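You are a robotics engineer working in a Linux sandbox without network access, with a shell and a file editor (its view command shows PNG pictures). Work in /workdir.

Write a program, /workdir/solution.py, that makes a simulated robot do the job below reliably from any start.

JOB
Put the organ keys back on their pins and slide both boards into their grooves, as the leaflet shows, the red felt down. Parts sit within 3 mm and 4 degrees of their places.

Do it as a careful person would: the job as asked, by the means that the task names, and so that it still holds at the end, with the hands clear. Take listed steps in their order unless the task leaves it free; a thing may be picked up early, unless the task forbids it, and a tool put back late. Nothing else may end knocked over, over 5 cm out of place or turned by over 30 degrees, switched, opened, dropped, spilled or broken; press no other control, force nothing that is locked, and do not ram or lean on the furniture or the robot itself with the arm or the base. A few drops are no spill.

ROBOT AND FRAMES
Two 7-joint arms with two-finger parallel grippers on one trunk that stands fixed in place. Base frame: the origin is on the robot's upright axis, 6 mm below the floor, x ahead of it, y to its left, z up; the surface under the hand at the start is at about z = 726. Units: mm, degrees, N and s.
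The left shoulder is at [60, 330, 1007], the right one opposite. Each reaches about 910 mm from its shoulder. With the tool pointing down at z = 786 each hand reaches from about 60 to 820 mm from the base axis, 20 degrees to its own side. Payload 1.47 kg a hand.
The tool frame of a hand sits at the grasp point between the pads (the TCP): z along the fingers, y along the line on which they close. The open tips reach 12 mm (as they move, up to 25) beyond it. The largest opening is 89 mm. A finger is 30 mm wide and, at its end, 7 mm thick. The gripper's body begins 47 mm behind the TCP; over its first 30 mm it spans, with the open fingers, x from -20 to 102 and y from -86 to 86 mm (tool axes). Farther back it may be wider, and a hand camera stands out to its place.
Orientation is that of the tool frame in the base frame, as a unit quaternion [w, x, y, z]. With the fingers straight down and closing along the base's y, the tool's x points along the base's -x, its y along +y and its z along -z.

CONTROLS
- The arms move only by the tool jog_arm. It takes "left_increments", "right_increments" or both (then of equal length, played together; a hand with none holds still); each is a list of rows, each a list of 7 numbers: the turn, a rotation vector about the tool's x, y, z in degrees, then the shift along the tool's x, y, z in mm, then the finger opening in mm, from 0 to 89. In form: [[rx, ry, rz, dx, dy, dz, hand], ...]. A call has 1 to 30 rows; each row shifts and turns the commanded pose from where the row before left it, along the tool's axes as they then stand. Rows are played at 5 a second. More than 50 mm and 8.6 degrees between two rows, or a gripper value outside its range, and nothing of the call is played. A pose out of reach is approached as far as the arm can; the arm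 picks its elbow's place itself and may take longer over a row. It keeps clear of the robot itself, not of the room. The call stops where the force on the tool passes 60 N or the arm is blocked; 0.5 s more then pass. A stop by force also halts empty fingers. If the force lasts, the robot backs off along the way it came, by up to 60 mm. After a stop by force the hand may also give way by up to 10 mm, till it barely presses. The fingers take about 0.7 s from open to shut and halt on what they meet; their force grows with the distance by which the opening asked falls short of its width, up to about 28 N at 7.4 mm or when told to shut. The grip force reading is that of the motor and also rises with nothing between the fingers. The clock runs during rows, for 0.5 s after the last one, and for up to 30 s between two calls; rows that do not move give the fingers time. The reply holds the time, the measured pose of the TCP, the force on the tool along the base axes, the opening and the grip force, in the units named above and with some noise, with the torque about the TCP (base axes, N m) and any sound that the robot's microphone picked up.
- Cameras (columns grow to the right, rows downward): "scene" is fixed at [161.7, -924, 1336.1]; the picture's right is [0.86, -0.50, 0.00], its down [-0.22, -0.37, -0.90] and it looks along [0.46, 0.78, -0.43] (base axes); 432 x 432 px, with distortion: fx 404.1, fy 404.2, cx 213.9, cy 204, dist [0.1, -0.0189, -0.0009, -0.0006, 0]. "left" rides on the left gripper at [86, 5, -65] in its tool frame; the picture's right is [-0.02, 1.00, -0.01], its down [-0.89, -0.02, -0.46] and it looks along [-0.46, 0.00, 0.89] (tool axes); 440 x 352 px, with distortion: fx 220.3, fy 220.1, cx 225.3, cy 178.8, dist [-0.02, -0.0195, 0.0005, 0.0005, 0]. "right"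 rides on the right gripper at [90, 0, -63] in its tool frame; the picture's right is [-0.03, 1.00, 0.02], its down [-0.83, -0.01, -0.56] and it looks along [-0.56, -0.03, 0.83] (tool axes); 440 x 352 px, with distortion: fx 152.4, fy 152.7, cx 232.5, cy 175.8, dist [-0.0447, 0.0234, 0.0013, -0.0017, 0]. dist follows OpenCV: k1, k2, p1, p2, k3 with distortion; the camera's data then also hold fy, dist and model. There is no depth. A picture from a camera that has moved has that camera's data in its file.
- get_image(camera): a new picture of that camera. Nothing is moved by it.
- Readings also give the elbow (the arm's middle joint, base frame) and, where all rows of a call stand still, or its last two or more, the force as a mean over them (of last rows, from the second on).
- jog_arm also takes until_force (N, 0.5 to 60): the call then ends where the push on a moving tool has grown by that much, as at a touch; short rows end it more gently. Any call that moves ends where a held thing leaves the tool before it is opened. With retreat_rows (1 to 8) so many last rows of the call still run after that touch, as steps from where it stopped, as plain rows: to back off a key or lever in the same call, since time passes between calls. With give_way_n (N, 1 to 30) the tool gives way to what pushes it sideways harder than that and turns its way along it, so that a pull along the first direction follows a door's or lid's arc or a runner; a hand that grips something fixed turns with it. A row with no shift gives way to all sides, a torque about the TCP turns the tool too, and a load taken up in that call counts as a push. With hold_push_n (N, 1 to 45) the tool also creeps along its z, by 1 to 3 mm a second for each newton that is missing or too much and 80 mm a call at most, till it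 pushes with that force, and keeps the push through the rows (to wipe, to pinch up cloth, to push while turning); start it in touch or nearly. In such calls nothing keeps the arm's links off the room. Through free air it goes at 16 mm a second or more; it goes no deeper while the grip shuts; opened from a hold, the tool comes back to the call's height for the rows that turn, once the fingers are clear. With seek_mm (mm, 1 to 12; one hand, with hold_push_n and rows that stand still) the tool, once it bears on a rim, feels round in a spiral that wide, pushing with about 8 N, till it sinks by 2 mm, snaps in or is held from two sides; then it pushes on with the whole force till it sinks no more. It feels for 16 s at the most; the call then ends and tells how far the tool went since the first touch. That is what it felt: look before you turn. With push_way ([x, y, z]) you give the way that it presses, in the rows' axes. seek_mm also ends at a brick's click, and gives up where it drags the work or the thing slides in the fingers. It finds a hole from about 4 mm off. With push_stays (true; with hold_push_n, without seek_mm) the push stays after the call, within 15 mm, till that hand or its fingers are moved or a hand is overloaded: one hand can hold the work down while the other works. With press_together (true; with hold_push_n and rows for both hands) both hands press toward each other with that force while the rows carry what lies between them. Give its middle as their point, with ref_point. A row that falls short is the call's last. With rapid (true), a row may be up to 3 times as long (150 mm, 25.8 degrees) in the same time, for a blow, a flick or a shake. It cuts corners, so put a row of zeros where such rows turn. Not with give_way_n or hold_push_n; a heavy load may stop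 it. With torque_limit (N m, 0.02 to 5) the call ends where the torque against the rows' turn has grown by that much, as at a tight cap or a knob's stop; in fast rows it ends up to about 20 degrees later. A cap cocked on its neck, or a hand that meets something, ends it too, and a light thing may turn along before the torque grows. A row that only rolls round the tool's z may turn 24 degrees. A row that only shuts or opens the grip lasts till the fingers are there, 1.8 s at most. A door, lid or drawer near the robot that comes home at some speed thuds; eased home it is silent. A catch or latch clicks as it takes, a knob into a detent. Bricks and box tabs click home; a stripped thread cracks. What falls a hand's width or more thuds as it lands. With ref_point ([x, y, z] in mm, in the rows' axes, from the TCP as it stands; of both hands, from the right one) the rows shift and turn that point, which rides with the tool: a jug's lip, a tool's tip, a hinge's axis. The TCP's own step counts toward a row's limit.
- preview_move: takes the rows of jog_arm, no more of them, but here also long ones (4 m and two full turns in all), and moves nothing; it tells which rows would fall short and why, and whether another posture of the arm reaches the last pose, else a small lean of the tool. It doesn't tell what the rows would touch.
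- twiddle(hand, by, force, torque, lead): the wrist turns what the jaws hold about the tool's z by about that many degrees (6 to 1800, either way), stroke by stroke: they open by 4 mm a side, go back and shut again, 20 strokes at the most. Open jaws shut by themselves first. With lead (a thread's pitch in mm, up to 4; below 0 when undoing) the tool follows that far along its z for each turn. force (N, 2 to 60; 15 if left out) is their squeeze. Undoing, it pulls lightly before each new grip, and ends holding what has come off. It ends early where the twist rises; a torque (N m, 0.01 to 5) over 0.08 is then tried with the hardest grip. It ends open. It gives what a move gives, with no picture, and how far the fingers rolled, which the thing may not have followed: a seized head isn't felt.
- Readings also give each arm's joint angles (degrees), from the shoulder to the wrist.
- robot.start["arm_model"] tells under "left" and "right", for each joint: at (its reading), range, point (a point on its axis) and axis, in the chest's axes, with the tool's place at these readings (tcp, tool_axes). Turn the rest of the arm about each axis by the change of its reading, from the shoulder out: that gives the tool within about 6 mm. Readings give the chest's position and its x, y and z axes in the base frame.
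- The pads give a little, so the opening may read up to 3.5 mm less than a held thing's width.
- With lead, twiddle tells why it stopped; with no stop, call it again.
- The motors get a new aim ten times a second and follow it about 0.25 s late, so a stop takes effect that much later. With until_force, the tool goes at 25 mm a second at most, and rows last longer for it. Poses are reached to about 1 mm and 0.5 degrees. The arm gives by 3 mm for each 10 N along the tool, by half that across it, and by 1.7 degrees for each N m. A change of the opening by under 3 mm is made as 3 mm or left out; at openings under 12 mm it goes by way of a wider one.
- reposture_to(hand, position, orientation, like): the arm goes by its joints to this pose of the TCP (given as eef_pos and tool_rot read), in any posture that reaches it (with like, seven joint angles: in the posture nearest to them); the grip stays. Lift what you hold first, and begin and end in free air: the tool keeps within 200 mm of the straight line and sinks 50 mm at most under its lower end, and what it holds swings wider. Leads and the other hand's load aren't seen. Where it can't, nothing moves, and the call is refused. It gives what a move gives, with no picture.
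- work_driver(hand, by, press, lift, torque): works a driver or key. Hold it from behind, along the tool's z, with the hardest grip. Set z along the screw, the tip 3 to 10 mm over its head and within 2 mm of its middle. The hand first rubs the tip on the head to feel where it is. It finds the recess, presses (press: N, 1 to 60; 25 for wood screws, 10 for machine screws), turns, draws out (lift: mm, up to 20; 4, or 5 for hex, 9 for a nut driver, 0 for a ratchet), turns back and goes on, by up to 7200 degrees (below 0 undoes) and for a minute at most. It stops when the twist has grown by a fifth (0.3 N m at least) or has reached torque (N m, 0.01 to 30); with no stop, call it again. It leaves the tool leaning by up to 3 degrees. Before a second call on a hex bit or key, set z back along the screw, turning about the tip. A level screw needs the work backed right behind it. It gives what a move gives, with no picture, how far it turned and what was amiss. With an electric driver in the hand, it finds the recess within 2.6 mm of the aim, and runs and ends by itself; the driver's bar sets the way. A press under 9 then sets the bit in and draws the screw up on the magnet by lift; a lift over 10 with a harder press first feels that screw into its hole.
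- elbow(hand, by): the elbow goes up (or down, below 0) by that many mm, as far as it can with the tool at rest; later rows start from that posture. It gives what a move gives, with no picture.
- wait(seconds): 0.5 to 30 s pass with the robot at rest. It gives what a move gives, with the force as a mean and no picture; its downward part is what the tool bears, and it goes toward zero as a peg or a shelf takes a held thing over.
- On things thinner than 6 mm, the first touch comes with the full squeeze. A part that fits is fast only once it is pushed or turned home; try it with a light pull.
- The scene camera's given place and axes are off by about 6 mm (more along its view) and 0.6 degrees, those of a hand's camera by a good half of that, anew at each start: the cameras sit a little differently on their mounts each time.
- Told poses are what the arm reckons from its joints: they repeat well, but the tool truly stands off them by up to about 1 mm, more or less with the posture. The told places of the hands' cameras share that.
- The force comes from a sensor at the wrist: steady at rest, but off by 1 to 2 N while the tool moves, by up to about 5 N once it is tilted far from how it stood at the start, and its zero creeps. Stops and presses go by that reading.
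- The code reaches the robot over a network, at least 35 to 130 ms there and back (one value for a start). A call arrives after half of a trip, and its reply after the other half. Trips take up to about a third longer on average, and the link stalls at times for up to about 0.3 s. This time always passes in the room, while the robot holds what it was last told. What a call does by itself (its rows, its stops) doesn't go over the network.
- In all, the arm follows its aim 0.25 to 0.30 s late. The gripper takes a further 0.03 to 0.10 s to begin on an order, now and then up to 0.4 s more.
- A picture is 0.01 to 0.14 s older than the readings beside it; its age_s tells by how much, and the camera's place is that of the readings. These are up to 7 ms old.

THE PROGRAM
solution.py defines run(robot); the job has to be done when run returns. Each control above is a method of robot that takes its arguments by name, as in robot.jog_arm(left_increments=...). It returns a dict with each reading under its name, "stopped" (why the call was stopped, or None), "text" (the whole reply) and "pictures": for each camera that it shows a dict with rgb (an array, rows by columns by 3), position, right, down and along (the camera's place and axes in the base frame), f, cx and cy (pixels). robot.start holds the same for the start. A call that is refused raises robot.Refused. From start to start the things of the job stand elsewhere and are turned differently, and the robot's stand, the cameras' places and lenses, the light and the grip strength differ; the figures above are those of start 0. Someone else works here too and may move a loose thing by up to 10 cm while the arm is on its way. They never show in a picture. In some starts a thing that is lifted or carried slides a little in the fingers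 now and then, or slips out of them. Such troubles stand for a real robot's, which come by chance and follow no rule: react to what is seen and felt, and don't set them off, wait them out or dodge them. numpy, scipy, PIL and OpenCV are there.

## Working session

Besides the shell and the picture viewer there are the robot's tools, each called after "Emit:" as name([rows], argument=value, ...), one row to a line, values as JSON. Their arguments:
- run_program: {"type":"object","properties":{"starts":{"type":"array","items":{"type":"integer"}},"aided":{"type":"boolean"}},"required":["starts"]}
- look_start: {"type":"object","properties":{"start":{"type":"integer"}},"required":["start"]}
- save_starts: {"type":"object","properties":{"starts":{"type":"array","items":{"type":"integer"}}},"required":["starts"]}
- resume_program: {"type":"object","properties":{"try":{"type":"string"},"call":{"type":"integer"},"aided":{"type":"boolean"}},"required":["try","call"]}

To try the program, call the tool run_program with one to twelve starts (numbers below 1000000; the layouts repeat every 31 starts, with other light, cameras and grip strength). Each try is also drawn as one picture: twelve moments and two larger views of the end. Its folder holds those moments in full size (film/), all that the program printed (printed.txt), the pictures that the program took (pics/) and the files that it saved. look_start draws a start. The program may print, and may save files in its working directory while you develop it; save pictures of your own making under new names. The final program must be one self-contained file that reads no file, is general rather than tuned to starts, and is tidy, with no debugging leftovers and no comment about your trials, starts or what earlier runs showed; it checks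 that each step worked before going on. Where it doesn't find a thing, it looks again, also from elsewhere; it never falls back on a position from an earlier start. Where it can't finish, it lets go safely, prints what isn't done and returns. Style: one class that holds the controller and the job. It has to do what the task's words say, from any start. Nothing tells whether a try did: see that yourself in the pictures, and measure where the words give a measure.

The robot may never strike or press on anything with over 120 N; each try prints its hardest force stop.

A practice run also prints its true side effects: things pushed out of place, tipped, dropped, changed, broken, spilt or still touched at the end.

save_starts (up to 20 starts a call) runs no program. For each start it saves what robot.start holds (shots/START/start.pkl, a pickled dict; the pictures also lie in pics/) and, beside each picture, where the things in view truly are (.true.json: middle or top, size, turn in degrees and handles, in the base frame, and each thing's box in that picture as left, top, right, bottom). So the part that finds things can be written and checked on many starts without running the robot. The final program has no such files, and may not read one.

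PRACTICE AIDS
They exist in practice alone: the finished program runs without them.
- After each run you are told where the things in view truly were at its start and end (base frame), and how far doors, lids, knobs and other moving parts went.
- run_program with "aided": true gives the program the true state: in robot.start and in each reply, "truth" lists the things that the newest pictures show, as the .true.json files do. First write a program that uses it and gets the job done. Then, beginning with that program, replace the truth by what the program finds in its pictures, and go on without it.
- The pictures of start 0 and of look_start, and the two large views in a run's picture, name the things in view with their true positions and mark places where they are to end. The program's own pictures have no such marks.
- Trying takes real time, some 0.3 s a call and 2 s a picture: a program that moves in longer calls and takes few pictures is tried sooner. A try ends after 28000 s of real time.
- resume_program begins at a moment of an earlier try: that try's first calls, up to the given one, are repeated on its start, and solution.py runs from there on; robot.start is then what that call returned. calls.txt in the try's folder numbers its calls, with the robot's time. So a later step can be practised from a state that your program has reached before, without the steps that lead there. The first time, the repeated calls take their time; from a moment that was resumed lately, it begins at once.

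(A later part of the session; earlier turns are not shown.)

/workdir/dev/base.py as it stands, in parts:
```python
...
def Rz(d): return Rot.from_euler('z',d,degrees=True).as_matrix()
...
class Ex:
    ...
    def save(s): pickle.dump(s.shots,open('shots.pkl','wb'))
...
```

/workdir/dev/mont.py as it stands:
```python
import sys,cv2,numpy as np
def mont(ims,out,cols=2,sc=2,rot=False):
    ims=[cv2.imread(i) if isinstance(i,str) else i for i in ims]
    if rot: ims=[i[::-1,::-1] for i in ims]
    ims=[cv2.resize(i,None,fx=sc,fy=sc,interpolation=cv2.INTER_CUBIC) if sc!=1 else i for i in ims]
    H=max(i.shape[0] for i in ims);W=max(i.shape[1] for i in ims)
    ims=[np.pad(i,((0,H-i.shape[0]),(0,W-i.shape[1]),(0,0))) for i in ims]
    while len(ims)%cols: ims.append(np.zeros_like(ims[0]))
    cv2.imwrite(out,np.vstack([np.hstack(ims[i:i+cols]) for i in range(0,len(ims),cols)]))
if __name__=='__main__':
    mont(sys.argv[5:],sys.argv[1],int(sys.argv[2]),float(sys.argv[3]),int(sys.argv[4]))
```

View /workdir/tmp/a.png

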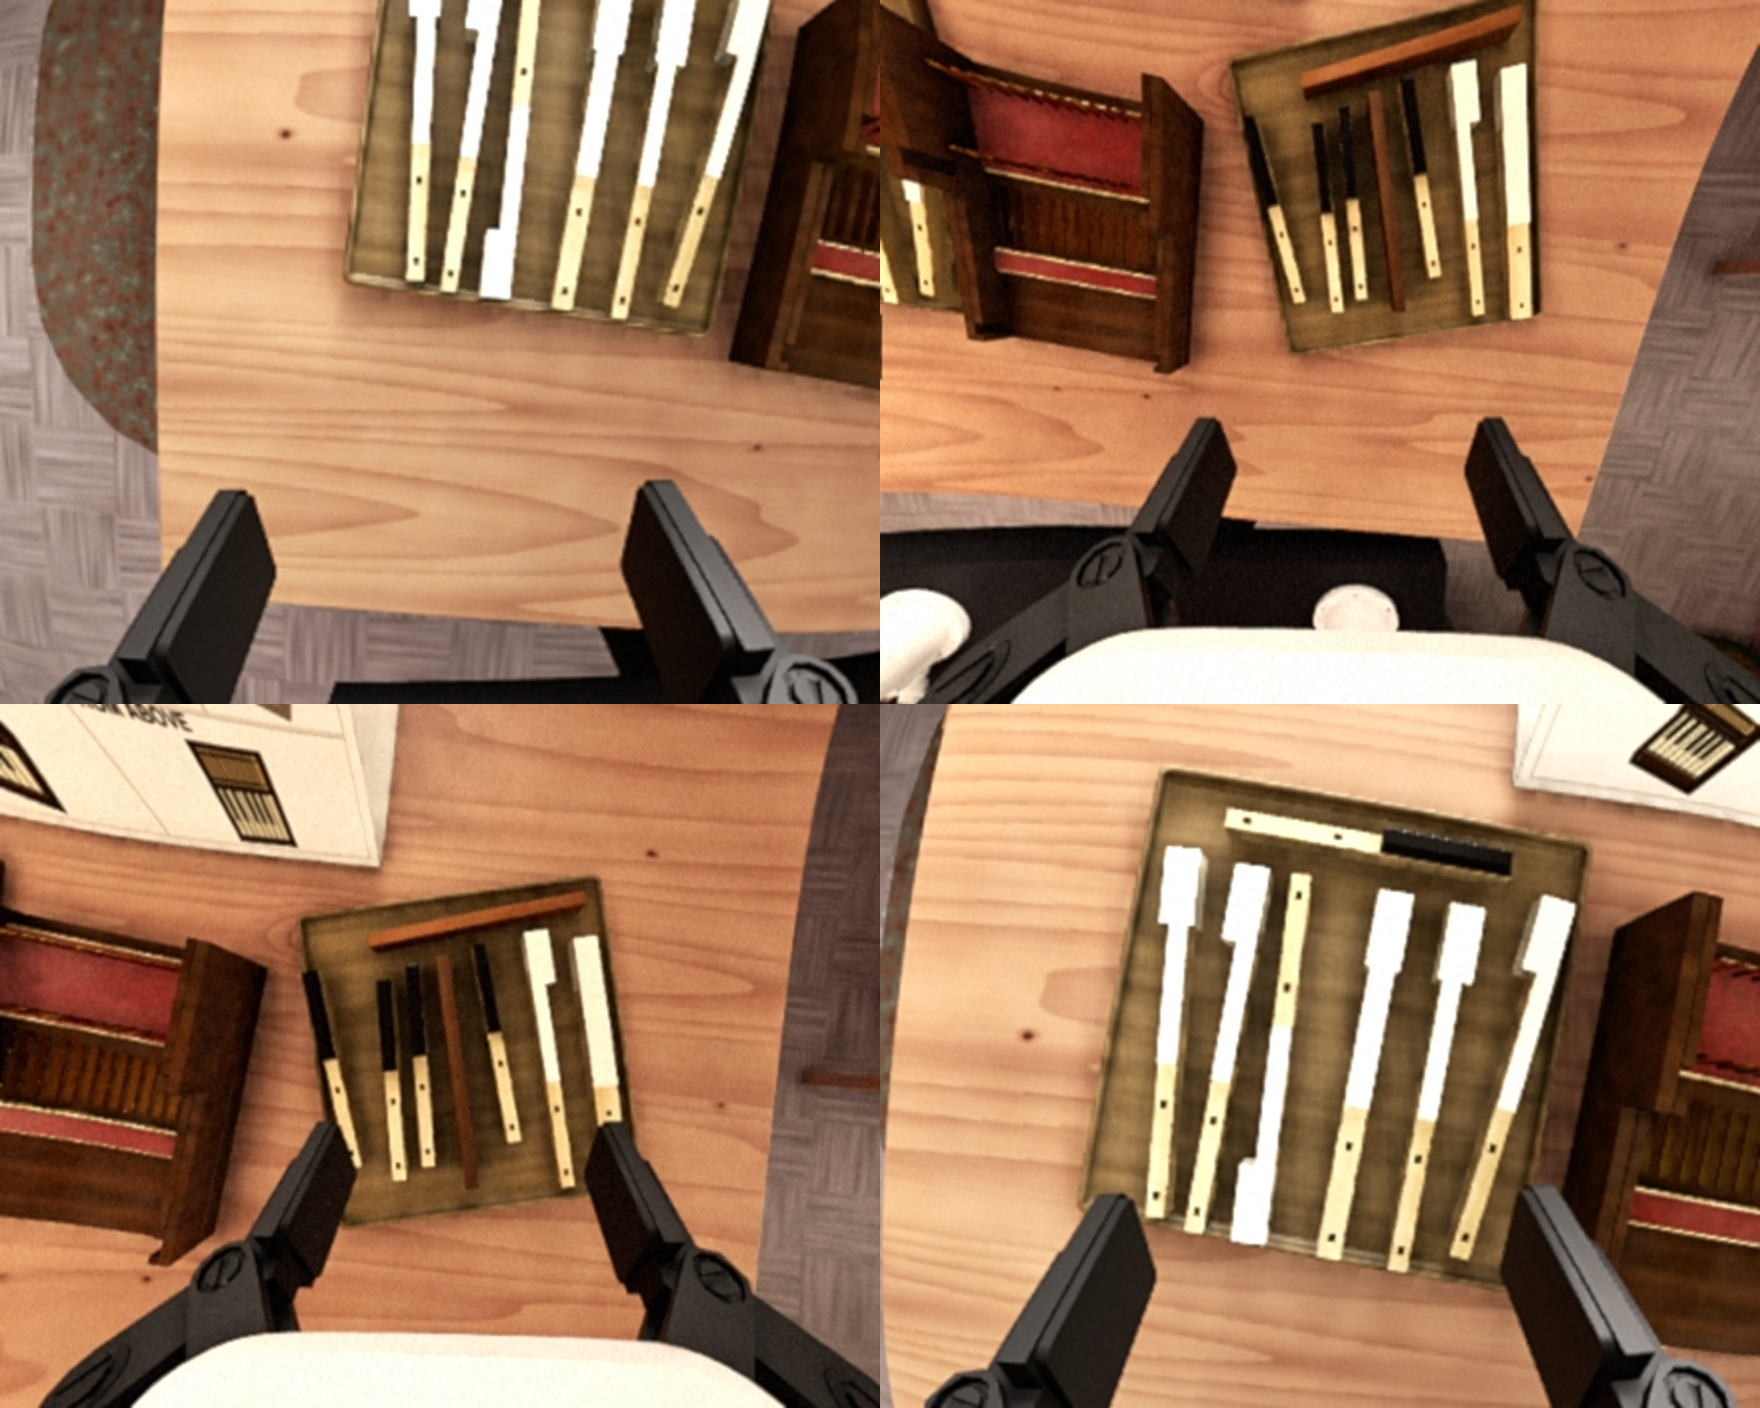

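View /workdir/tmp/b.png

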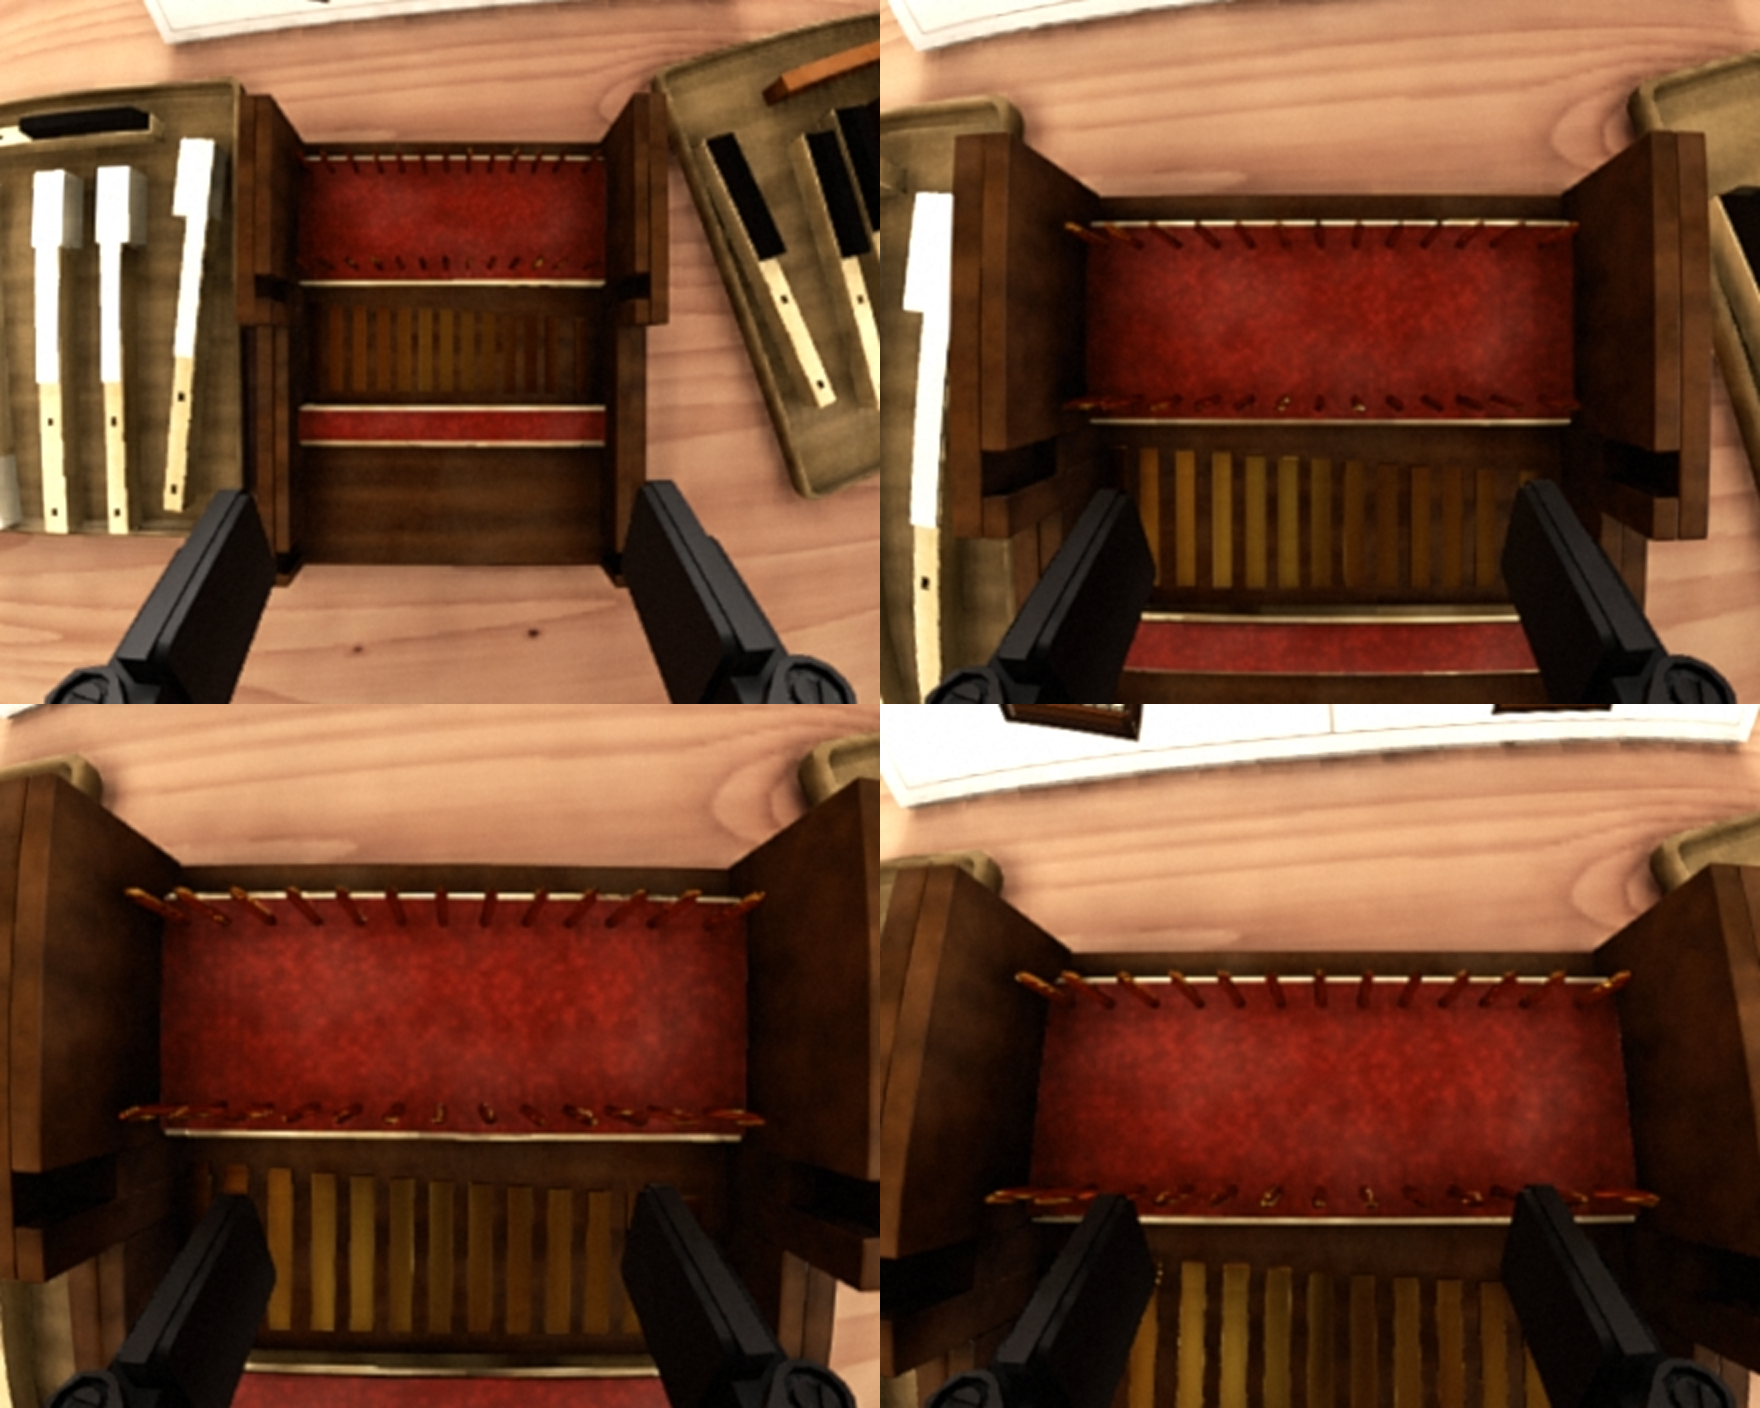

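View /workdir/tmp/c.png

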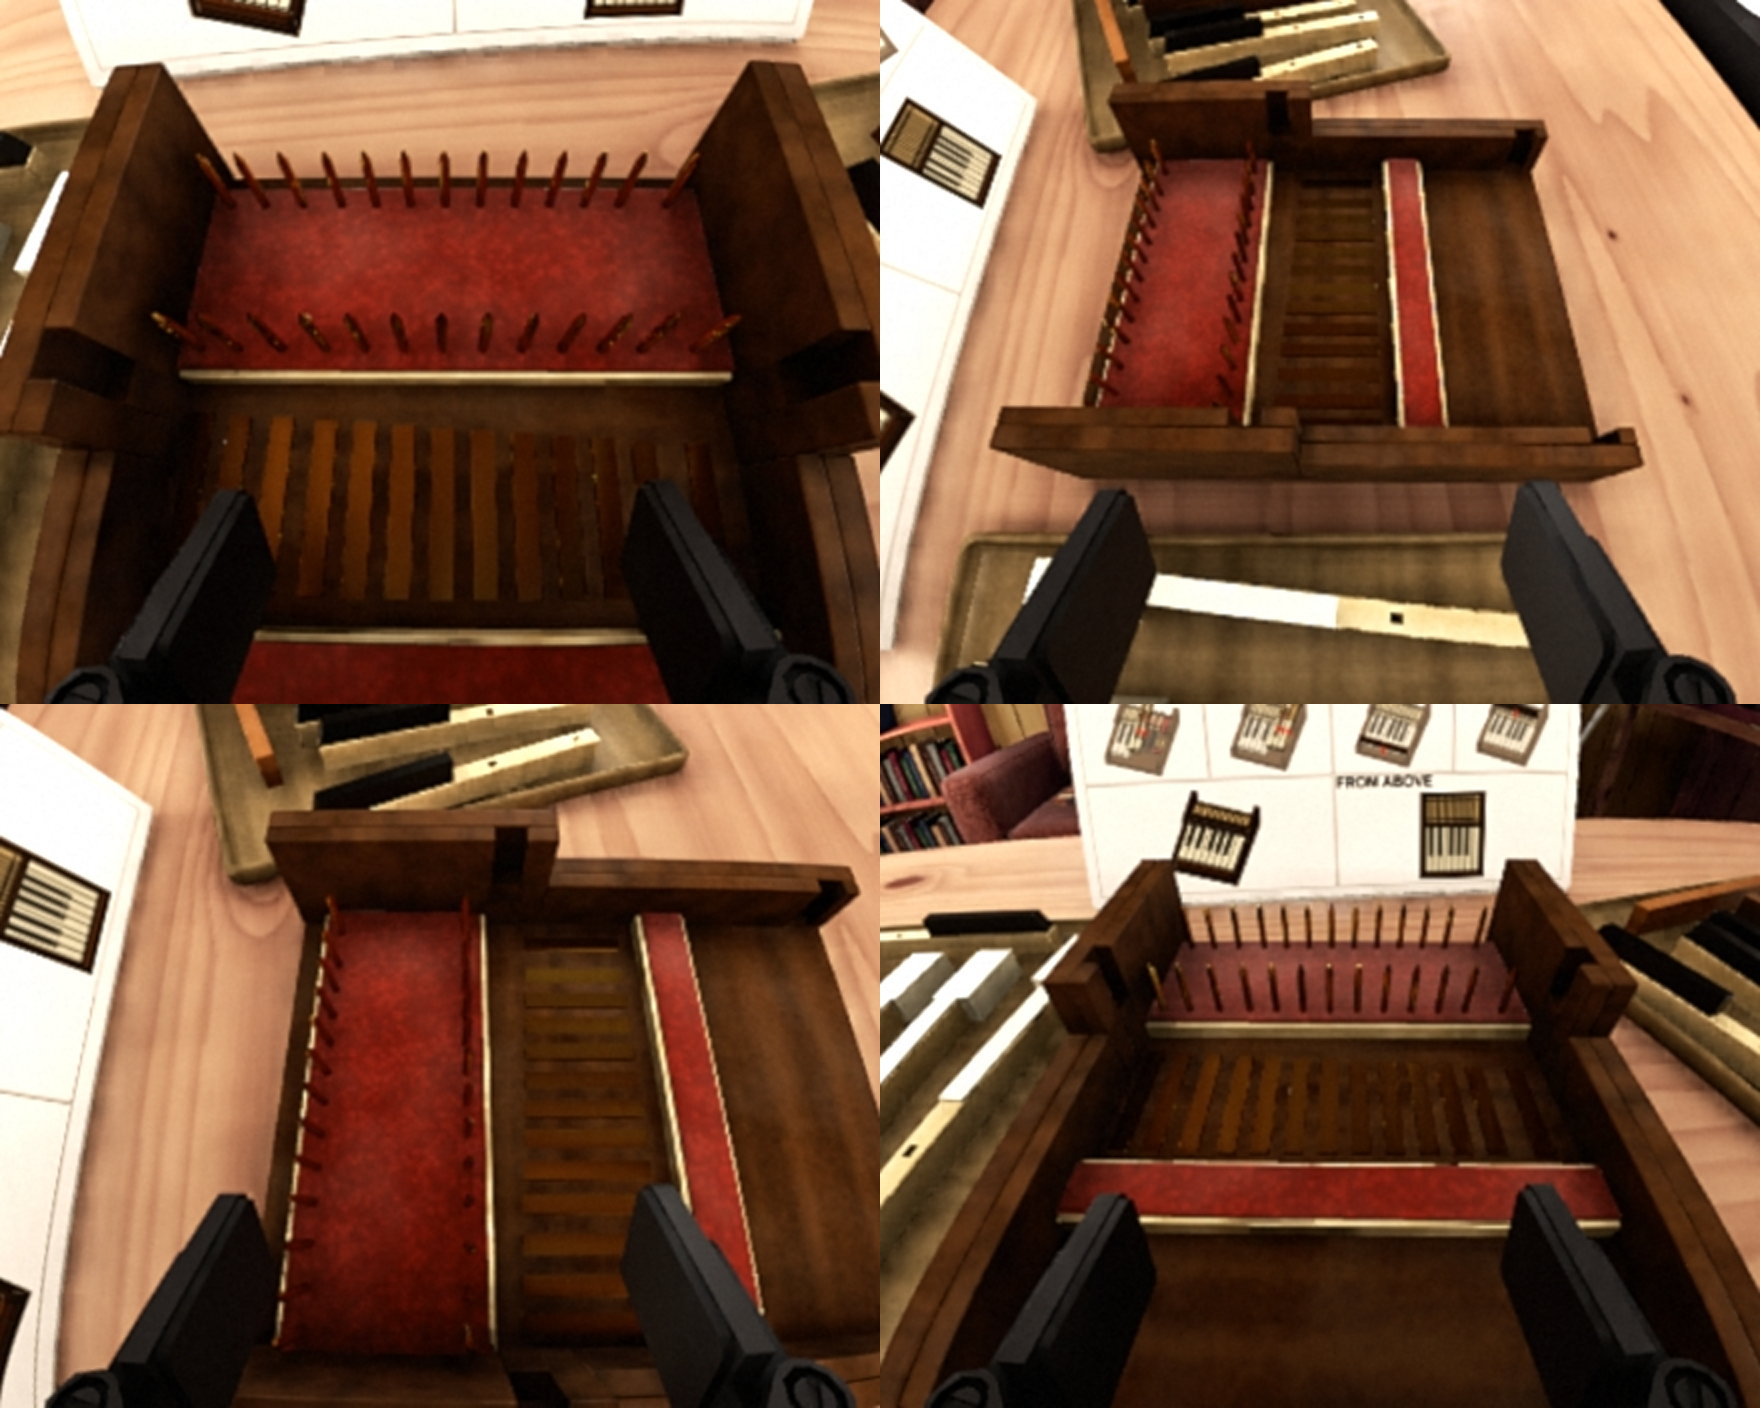

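```bash
cd /workdir; cat > dev/fit0.py <<'EOF'
import sys; sys.path.insert(0,'dev')
from base import *
from scipy.ndimage import map_coordinates
from scipy.optimize import least_squares
np.set_printoptions(precision=2,suppress=True,linewidth=200)
def campose(pic,c):
    R=np.array([pic['right'],pic['down'],pic['along']]).T
    return pic['position']+R@c[:3],R@Rot.from_rotvec(c[3:6],degrees=True).as_matrix()
def proj(pic,c,P):
    p,R=campose(pic,c);X=(P-p)@R;z=np.maximum(X[...,2],1);x=X[...,0]/z;y=X[...,1]/z
    k1,k2,p1,p2,k3=pic['dist'];r=x*x+y*y;r=np.minimum(r,4);g=1+k1*r+k2*r*r
    return np.stack([pic['f']*(x*g+2*p1*x*y+p2*(r+2*x*x))+pic['cx'],pic['fy']*(y*g+p1*(r+2*y*y)+2*p2*x*y)+pic['cy']],-1)
def inside(P,B,e=0):
    return ((P[:,None]>B[None,:,0]-e)&(P[:,None]<B[None,:,1]+e)).all(-1)
def hidden(P,eye,B):
    d=eye-P; d=np.where(abs(d)<1e-9,1e-9,d)
    a=(B[None,:,0]+.05-P[:,None])/d[:,None]; b=(B[None,:,1]-.05-P[:,None])/d[:,None]
    lo=np.minimum(a,b).max(-1);hi=np.maximum(a,b).min(-1)
    return ((hi>np.maximum(lo,0))).any(1)
def render_id(pic,c,T,B,ss=1):
    Rw,t=T;p,R=campose(pic,c)
    u,v=np.meshgrid((np.arange(440*ss)+.5)/ss-.5,(np.arange(352*ss)+.5)/ss-.5)
    K=np.array([[pic['f'],0,pic['cx']],[0,pic['fy'],pic['cy']],[0,0,1]])
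    n=cv2.undistortPointsIter(np.stack([u,v],-1).reshape(-1,1,2),K,np.array(pic['dist']),None,None,(3,30,1e-6))[:,0]
    d=np.c_[n,np.ones(len(n))]@R.T@Rw; o=(p-t)@Rw
    best=np.full(len(d),1e9);idx=np.full(len(d),-1)
    for i,b in enumerate(B):
        a=(b[0]-o)/d;bb=(b[1]-o)/d;l=np.minimum(a,bb);lo=l.max(1);hi=np.maximum(a,bb).min(1)
        m=(hi>lo)&(lo>0)&(lo<best-1e-6);best[m]=lo[m];idx[m]=i*3+l.argmax(1)[m]
    return idx.reshape(u.shape)
EOF
cat > tmp/t.py <<'EOF'
import sys; sys.path.insert(0,'dev')
from fit0 import *
S=pickle.load(open('runs/005_start0/shots.pkl','rb'))
# manual points (2x coordinates)
obs={
'rearR_top_out':{4:(665,93),5:(824,132),8:(797,63),11:(230,84),12:(270,108)},
'rearR_top_in':{4:(635,93),5:(768,131),8:(750,61),12:(268,141)},
'rearL_top_in':{4:(271,95),5:(128,135),6:(52,74),8:(162,63),11:(122,408)},
'tallR_front_out':{4:(667,322),5:(828,539),11:(430,84),12:(556,109)},
'tallR_front_in':{5:(770,539),8:(839,331+45)},
'tallL_front_out':{4:(238,324),5:(73,537)},
'lowR_front_out':{11:(666,122),12:(853,165)},
'lowL_front_out':{11:(762,462)},
'base_rearL':{4:(303,141),5:(220,196),6:(181,161)},
'base_rearR':{4:(597,143),5:(683,194),6:(727,161)},
'rail_frontL':{4:(300,285),5:(211,424),6:(165,430),8:(180,371)},
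'rail_frontR':{4:(604,287),5:(690,424),6:(742,436),8:(732,373),11:(392,162),12:(485,211)},
'rail2_rearR':{4:(605,405),11:(506,160),12:(637,211)},
'rail2_frontR':{4:(605,448),11:(541,160),12:(684,211)},
'rail2_rearL':{4:(302,404)},
'grooveR_rear_in':{4:(636,276),5:(769,450),8:(839,331),12:(496,141)},
}
obs={k:v for k,v in obs.items() if len(v)>1 and k!='tallR_front_in'}
def f(x):
    r=[x[:3]/3,x[3:6]/.4]
    for i,(k,v) in enumerate(obs.items()):
        for j,uv in v.items(): r.append(proj(S[j],x[:6],x[6+3*i:9+3*i])-((np.array(uv)+.5)/2-.5))
    return np.concatenate(r)
r=least_squares(f,np.r_[np.zeros(6),np.tile([617,-38,760.],len(obs))],loss='soft_l1')
print(r.x[:6],np.std(r.fun))
for i,k in enumerate(obs): print(k,Rz(-11).T@(r.x[6+3*i:9+3*i]-[617,-38,726]))
EOF
python3 tmp/t.py
```

```text
[-1.39  0.55 -1.68  0.08 -0.    0.21] 0.8189068348378793
rearR_top_out [ 137.21 -112.52   75.82]
rearR_top_in [136.78 -95.6   75.17]
rearL_top_in [136.65  94.84  76.41]
tallR_front_out [  16.1  -110.97   75.71]
tallL_front_out [ 17.76 112.44  76.1 ]
lowR_front_out [-138.3  -110.71   48.55]
base_rearL [138.12  95.38  22.35]
base_rearR [136.22 -92.89  25.51]
rail_frontL [45.74 93.46 32.2 ]
rail_frontR [ 43.98 -93.32  31.65]
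rail2_rearR [-31.63 -92.96  32.53]
rail2_frontR [-56.84 -94.01  31.14]
grooveR_rear_in [ 41.98 -95.9   73.09]
```

```bash
cd /workdir; cat >> dev/fit0.py <<'EOF'
def samples(B,mat,step=4):
    out=[]
    for i,b in enumerate(B):
        for ax in range(3):
            o=[a for a in range(3) if a!=ax]; L=b[1,ax]-b[0,ax]
            if L<3: continue
            n=max(1,int(L/step))
            for a in(0,1):
                for c in(0,1):
                    for t in (np.arange(n)+.5)/n:
                        w=np.zeros(3);w[ax]=t;w[o[0]]=a;w[o[1]]=c; out.append((i,ax,*w))
    out=np.array(out);I=out[:,0].astype(int);A=out[:,1].astype(int);W=out[:,2:]
    P=B[I,0]*(1-W)+B[I,1]*W
    E=np.eye(3);q=[]
    for a,c in((1,1),(1,-1),(-1,-1),(-1,1)):
        m=inside(P+.1*a*E[(A+1)%3]+.1*c*E[(A+2)%3],B); q.append((m*np.array(mat)).max(1))
    q=np.array(q).T
    flat=((q[:,0]==q[:,1])&(q[:,2]==q[:,3]))|((q[:,1]==q[:,2])&(q[:,0]==q[:,3]))|(q>0).all(1)
    return I[~flat],A[~flat],W[~flat]
def fingermask(pic):
    m=np.zeros((352,440),np.uint8)
    if pic['hand']=='left':
        cv2.fillPoly(m,[np.array([(108,240),(126,240),(142,282),(130,330),(100,352),(15,352),(50,325)]),np.array([(316,236),(340,236),(390,320),(435,352),(360,352),(320,320),(306,280)])],1)
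    return m
def fitmodel(pics,model,x0,names,prior,ranges=(6,4,3,2,2),minc=6,step=4):
    x=x0.copy()
    ims=[cv2.GaussianBlur(p['rgb'].astype(np.float32),(0,0),.6) for p in pics]
    for rad in ranges:
        B,mat,T,c=model(x);I,A,W=samples(B,mat,step);P=B[I,0]*(1-W)+B[I,1]*W;obs=[]
        for pic,im in zip(pics,ims):
            eye=(campose(pic,c)[0]-T[1])@T[0];Pw=P@T[0].T+T[1]
            uv=proj(pic,c,Pw);d=proj(pic,c,Pw+T[0].T[A])-uv;n=np.c_[-d[:,1],d[:,0]];ln=np.linalg.norm(n,axis=1);n/=ln[:,None]+1e-9
            ok=~hidden(P,eye,B)&(uv>8).all(1)&(uv<[432,344]).all(1)&(ln>.25)&(((Pw-pic['position'])@pic['along'])>.5*np.linalg.norm(Pw-pic['position'],axis=1))
            ok[ok]=fingermask(pic)[uv[ok,1].astype(int),uv[ok,0].astype(int)]==0
            k=np.where(ok)[0];uv=uv[k];n=n[k];t=np.arange(-rad-.5,rad+.51,.25)
            q=uv[:,None]+t[None,:,None]*n[:,None];tt=np.c_[n[:,1],-n[:,0]][:,None]
            pr=sum(cv2.remap(im,*(q+j*tt).astype(np.float32).transpose(2,0,1),cv2.INTER_CUBIC) for j in(-1,0,1))/3
            g=np.linalg.norm(pr[:,4:]-pr[:,:-4],axis=-1);t=t[2:-2]
            pk=(g[:,1:-1]>=g[:,2:])&(g[:,1:-1]>=g[:,:-2]);g=g[:,1:-1]*pk;t=t[1:-1]
            j=(np.sqrt(g)*np.exp(-(t/rad)**2*1.5)).argmax(1);s=g[np.arange(len(j)),j];m=s>minc
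            obs.append((k[m],(uv+t[j][:,None]*n)[m],n[m],np.minimum(s[m]/25,1)))
        def f(x):
            B,_,T,c=model(x);P=(B[I,0]*(1-W)+B[I,1]*W)@T[0].T+T[1]
            return np.concatenate([((proj(p,c,P[k])-uv)*n).sum(1)*w for p,(k,uv,n,w) in zip(pics,obs)]+[(x-x0)/prior])
        r=least_squares(f,x,loss='cauchy',f_scale=.5,max_nfev=15);x=r.x
        print(rad,len(r.fun),np.median(abs(r.fun)))
    print({n:round(float(v),2) for n,v in zip(names,x)})
    return x
def overlay(pic,c,T,B,ss=2):
    idx=render_id(pic,c,T,B,ss);im=cv2.resize((255*(pic['rgb'][...,::-1]/255)**.6).astype(np.uint8),None,fx=ss,fy=ss,interpolation=cv2.INTER_CUBIC)
    e=np.zeros(idx.shape,bool);e[:-1]|=idx[1:]!=idx[:-1];e[:,:-1]|=idx[:,1:]!=idx[:,:-1]
    yy,xx=np.mgrid[:idx.shape[0],:idx.shape[1]]
    im[e&((xx//3+yy//3)%3==0)]=(0,255,0);return im
EOF
cat > tmp/fitframe.py <<'EOF'
import sys; sys.path.insert(0,'dev')
from fit0 import *
from mont import mont
S=pickle.load(open('runs/005_start0/shots.pkl','rb'))
D=dict(cx=-1.4,cy=.5,cz=-1.7,ra=.08,rb=0,rc=.2,x=617,y=-38,z=726,yaw=-11,L=137,Wo=112,Wi=94.5,Hb=23,Hl=47,Ht=74,Xt=17,g2a=29,g2b=42,Wg=103,g2z=50,g1a=-131,g1b=-118,g1z=24,r1a=44,r1b=127,Hr=31,Hf=33,f1a=46,f1b=125,r2a=-57,r2b=-31,f2a=-55,f2b=-33,Wr=93.5)
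def model(x):
    d=type('D',(),dict(zip(D,x)))
    B=[[(-d.L,-d.Wo,0),(d.L,d.Wo,d.Hb)]];
    for s in(1,-1):
        for a,b,y0,y1,h in((-d.L,d.Xt,d.Wg,d.Wo,d.Hl),(d.Xt,d.L,d.Wg,d.Wo,d.Ht),(-d.L,d.g1a,d.Wi,d.Wg,d.Hl),(d.g1b,d.Xt,d.Wi,d.Wg,d.Hl),(d.Xt,d.g2a,d.Wi,d.Wg,d.Ht),(d.g2a,d.g2b,d.Wi,d.Wg,d.g2z),(d.g2b,d.L,d.Wi,d.Wg,d.Ht)):
            B.append([(a,min(s*y0,s*y1),d.Hb),(b,max(s*y0,s*y1),h)])
    mat=[1]*len(B)+[2,3,2,3]
    B+=[[(d.r1a,-d.Wr,d.Hb),(d.r1b,d.Wr,d.Hr)],[(d.f1a,-d.Wr,d.Hr),(d.f1b,d.Wr,d.Hf)],[(d.r2a,-d.Wr,d.Hb),(d.r2b,d.Wr,d.Hr)],[(d.f2a,-d.Wr,d.Hr),(d.f2b,d.Wr,d.Hf)]]
    return np.array(B),mat,(Rz(d.yaw),x[6:9]),x[:6]
if __name__=='__main__':
    x0=np.array(list(D.values()),float);pr=np.full(len(x0),10.);pr[8]=.05
    x=fitmodel(S[4:],model,x0,list(D),pr);np.save('tmp/fx.npy',x)
    B,mat,T,c=model(x)
    mont([overlay(S[i],c,T,B) for i in(6,11,12,14)],'tmp/a.png',2,1)
EOF
time python3 tmp/fitframe.py
```

```text
6 10392 0.33174678978861316
4 10407 0.29103865342700685
3 10295 0.2623627806491176
2 9673 0.25069283614707427
2 9784 0.2523550676088574
{'cx': -0.26, 'cy': 0.7, 'cz': -0.43, 'ra': -0.15, 'rb': -0.04, 'rc': 0.01, 'x': 617.55, 'y': -38.23, 'z': 726.01, 'yaw': -11.25, 'L': 136.12, 'Wo': 112.61, 'Wi': 95.16, 'Hb': 20.72, 'Hl': 47.96, 'Ht': 73.91, 'Xt': 15.29, 'g2a': 28.36, 'g2b': 41.93, 'Wg': 103.27, 'g2z': 49.41, 'g1a': -129.28, 'g1b': -115.68, 'g1z': 24.0, 'r1a': 43.06, 'r1b': 123.39, 'Hr': 28.11, 'Hf': 28.63, 'f1a': 45.38, 'f1b': 123.2, 'r2a': -57.27, 'r2b': -33.09, 'f2a': -57.34, 'f2b': -35.38, 'Wr': 94.62}
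real	0m8.699s
user	0m12.173s
sys	0m0.180s
```

View /workdir/tmp/a.png

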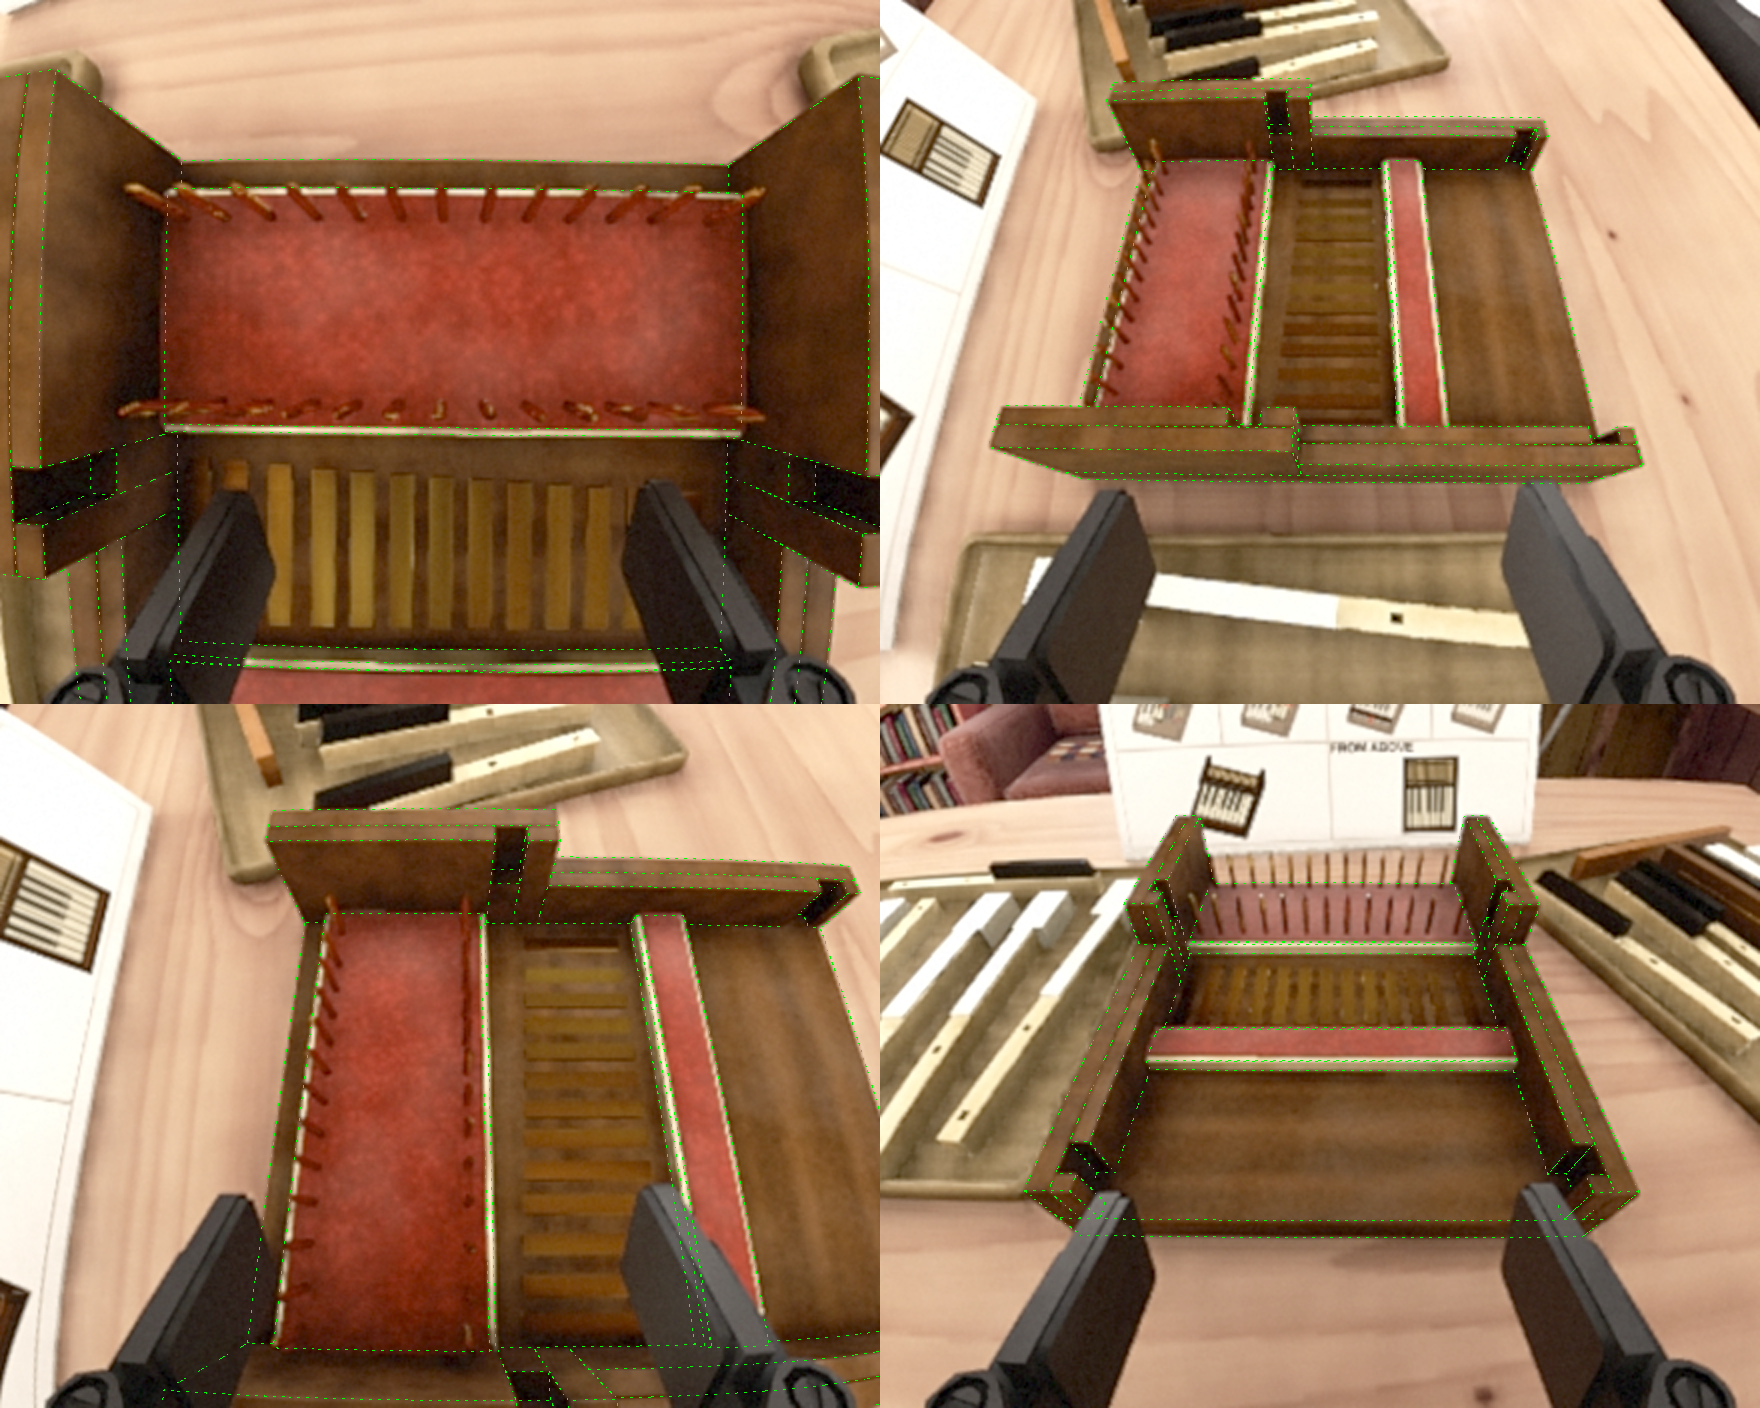

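```bash
cd /workdir; cat > tmp/t.py <<'EOF'
import sys; sys.path.insert(0,'dev');sys.path.insert(0,'tmp')
from fitframe import *
x=np.load('tmp/fx.npy');B,mat,T,c=model(x)
obs={'reartip':{8:(444,150),6:(442,185),15:(452,202)},'rearbase':{8:(444,205),6:(443,219),15:(452,245)},'fronttip':{8:(442,311),6:(438,412),15:(449,258),12:(468,375)},'frontbase':{8:(441,346),15:(451,305),6:(438,407)}}
del obs['fronttip'][12]
for k,v in obs.items():
    r=least_squares(lambda p:np.concatenate([proj(S[j],c,T[0]@p+T[1])-((np.array(uv)+.5)/2-.5) for j,uv in v.items()]),[80,0,40.]);print(k,r.x,r.fun)
def rect(j,X):
    y,z=np.meshgrid(np.arange(100,-100,-.125),np.arange(62,20,-.125))
    P=np.stack([np.full_like(y,X),y,z],-1)@T[0].T+T[1];uv=proj(S[j],c,P).astype(np.float32)
    im=cv2.remap((255*(S[j]['rgb'][...,::-1]/255)**.6).astype(np.uint8),uv[...,0],uv[...,1],cv2.INTER_CUBIC)
    return im
ims=[rect(8,117.5),rect(15,117.5),rect(15,52.5)]
from scipy.signal import find_peaks
for im,(z0,z1) in zip(ims,((49,43),(48,38),(38,32))):
    pr=-im[int((62-z0)*8):int((62-z1)*8)].astype(float).mean((0,2));pr=cv2.GaussianBlur(pr[None],(0,0),9)[0]-cv2.GaussianBlur(pr[None],(0,0),30)[0]
    pk=find_peaks(pr,distance=70,height=1)[0];print(100-pk/8)
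for im in ims:
    for z in range(20,62,5): cv2.putText(im,'-'+str(z),(0,int((62-z)*8)+4),0,.4,(0,255,0))
mont(ims,'tmp/a.png',1,1)
EOF
python3 tmp/t.py
```

```text
reartip [113.24   2.88  57.17] [-1.15  0.57  0.81 -0.23  0.18 -0.56]
rearbase [112.87   3.23  29.94] [-0.67  0.38  0.57 -0.17 -0.04 -0.32]
fronttip [54.09  3.1  57.69] [-1.85 -0.29  1.27  0.13  0.72  0.32]
frontbase [52.73  3.69 32.18] [-0.96  0.54 -0.74 -0.44  1.36 -0.31]
[ 93.    75.88  60.25  44.5   30.38  16.38   2.12 -11.5  -25.38 -39.62 -53.62 -67.62 -88.75]
[ 90.62  75.62  60.25  44.88  31.    17.25   3.5  -10.25 -23.75 -37.5  -51.12 -65.   -83.75]
[ 94.88  74.12  59.12  43.88  30.38  17.     3.75  -9.75 -23.25 -36.5  -50.12 -63.38 -82.   -95.12]
```

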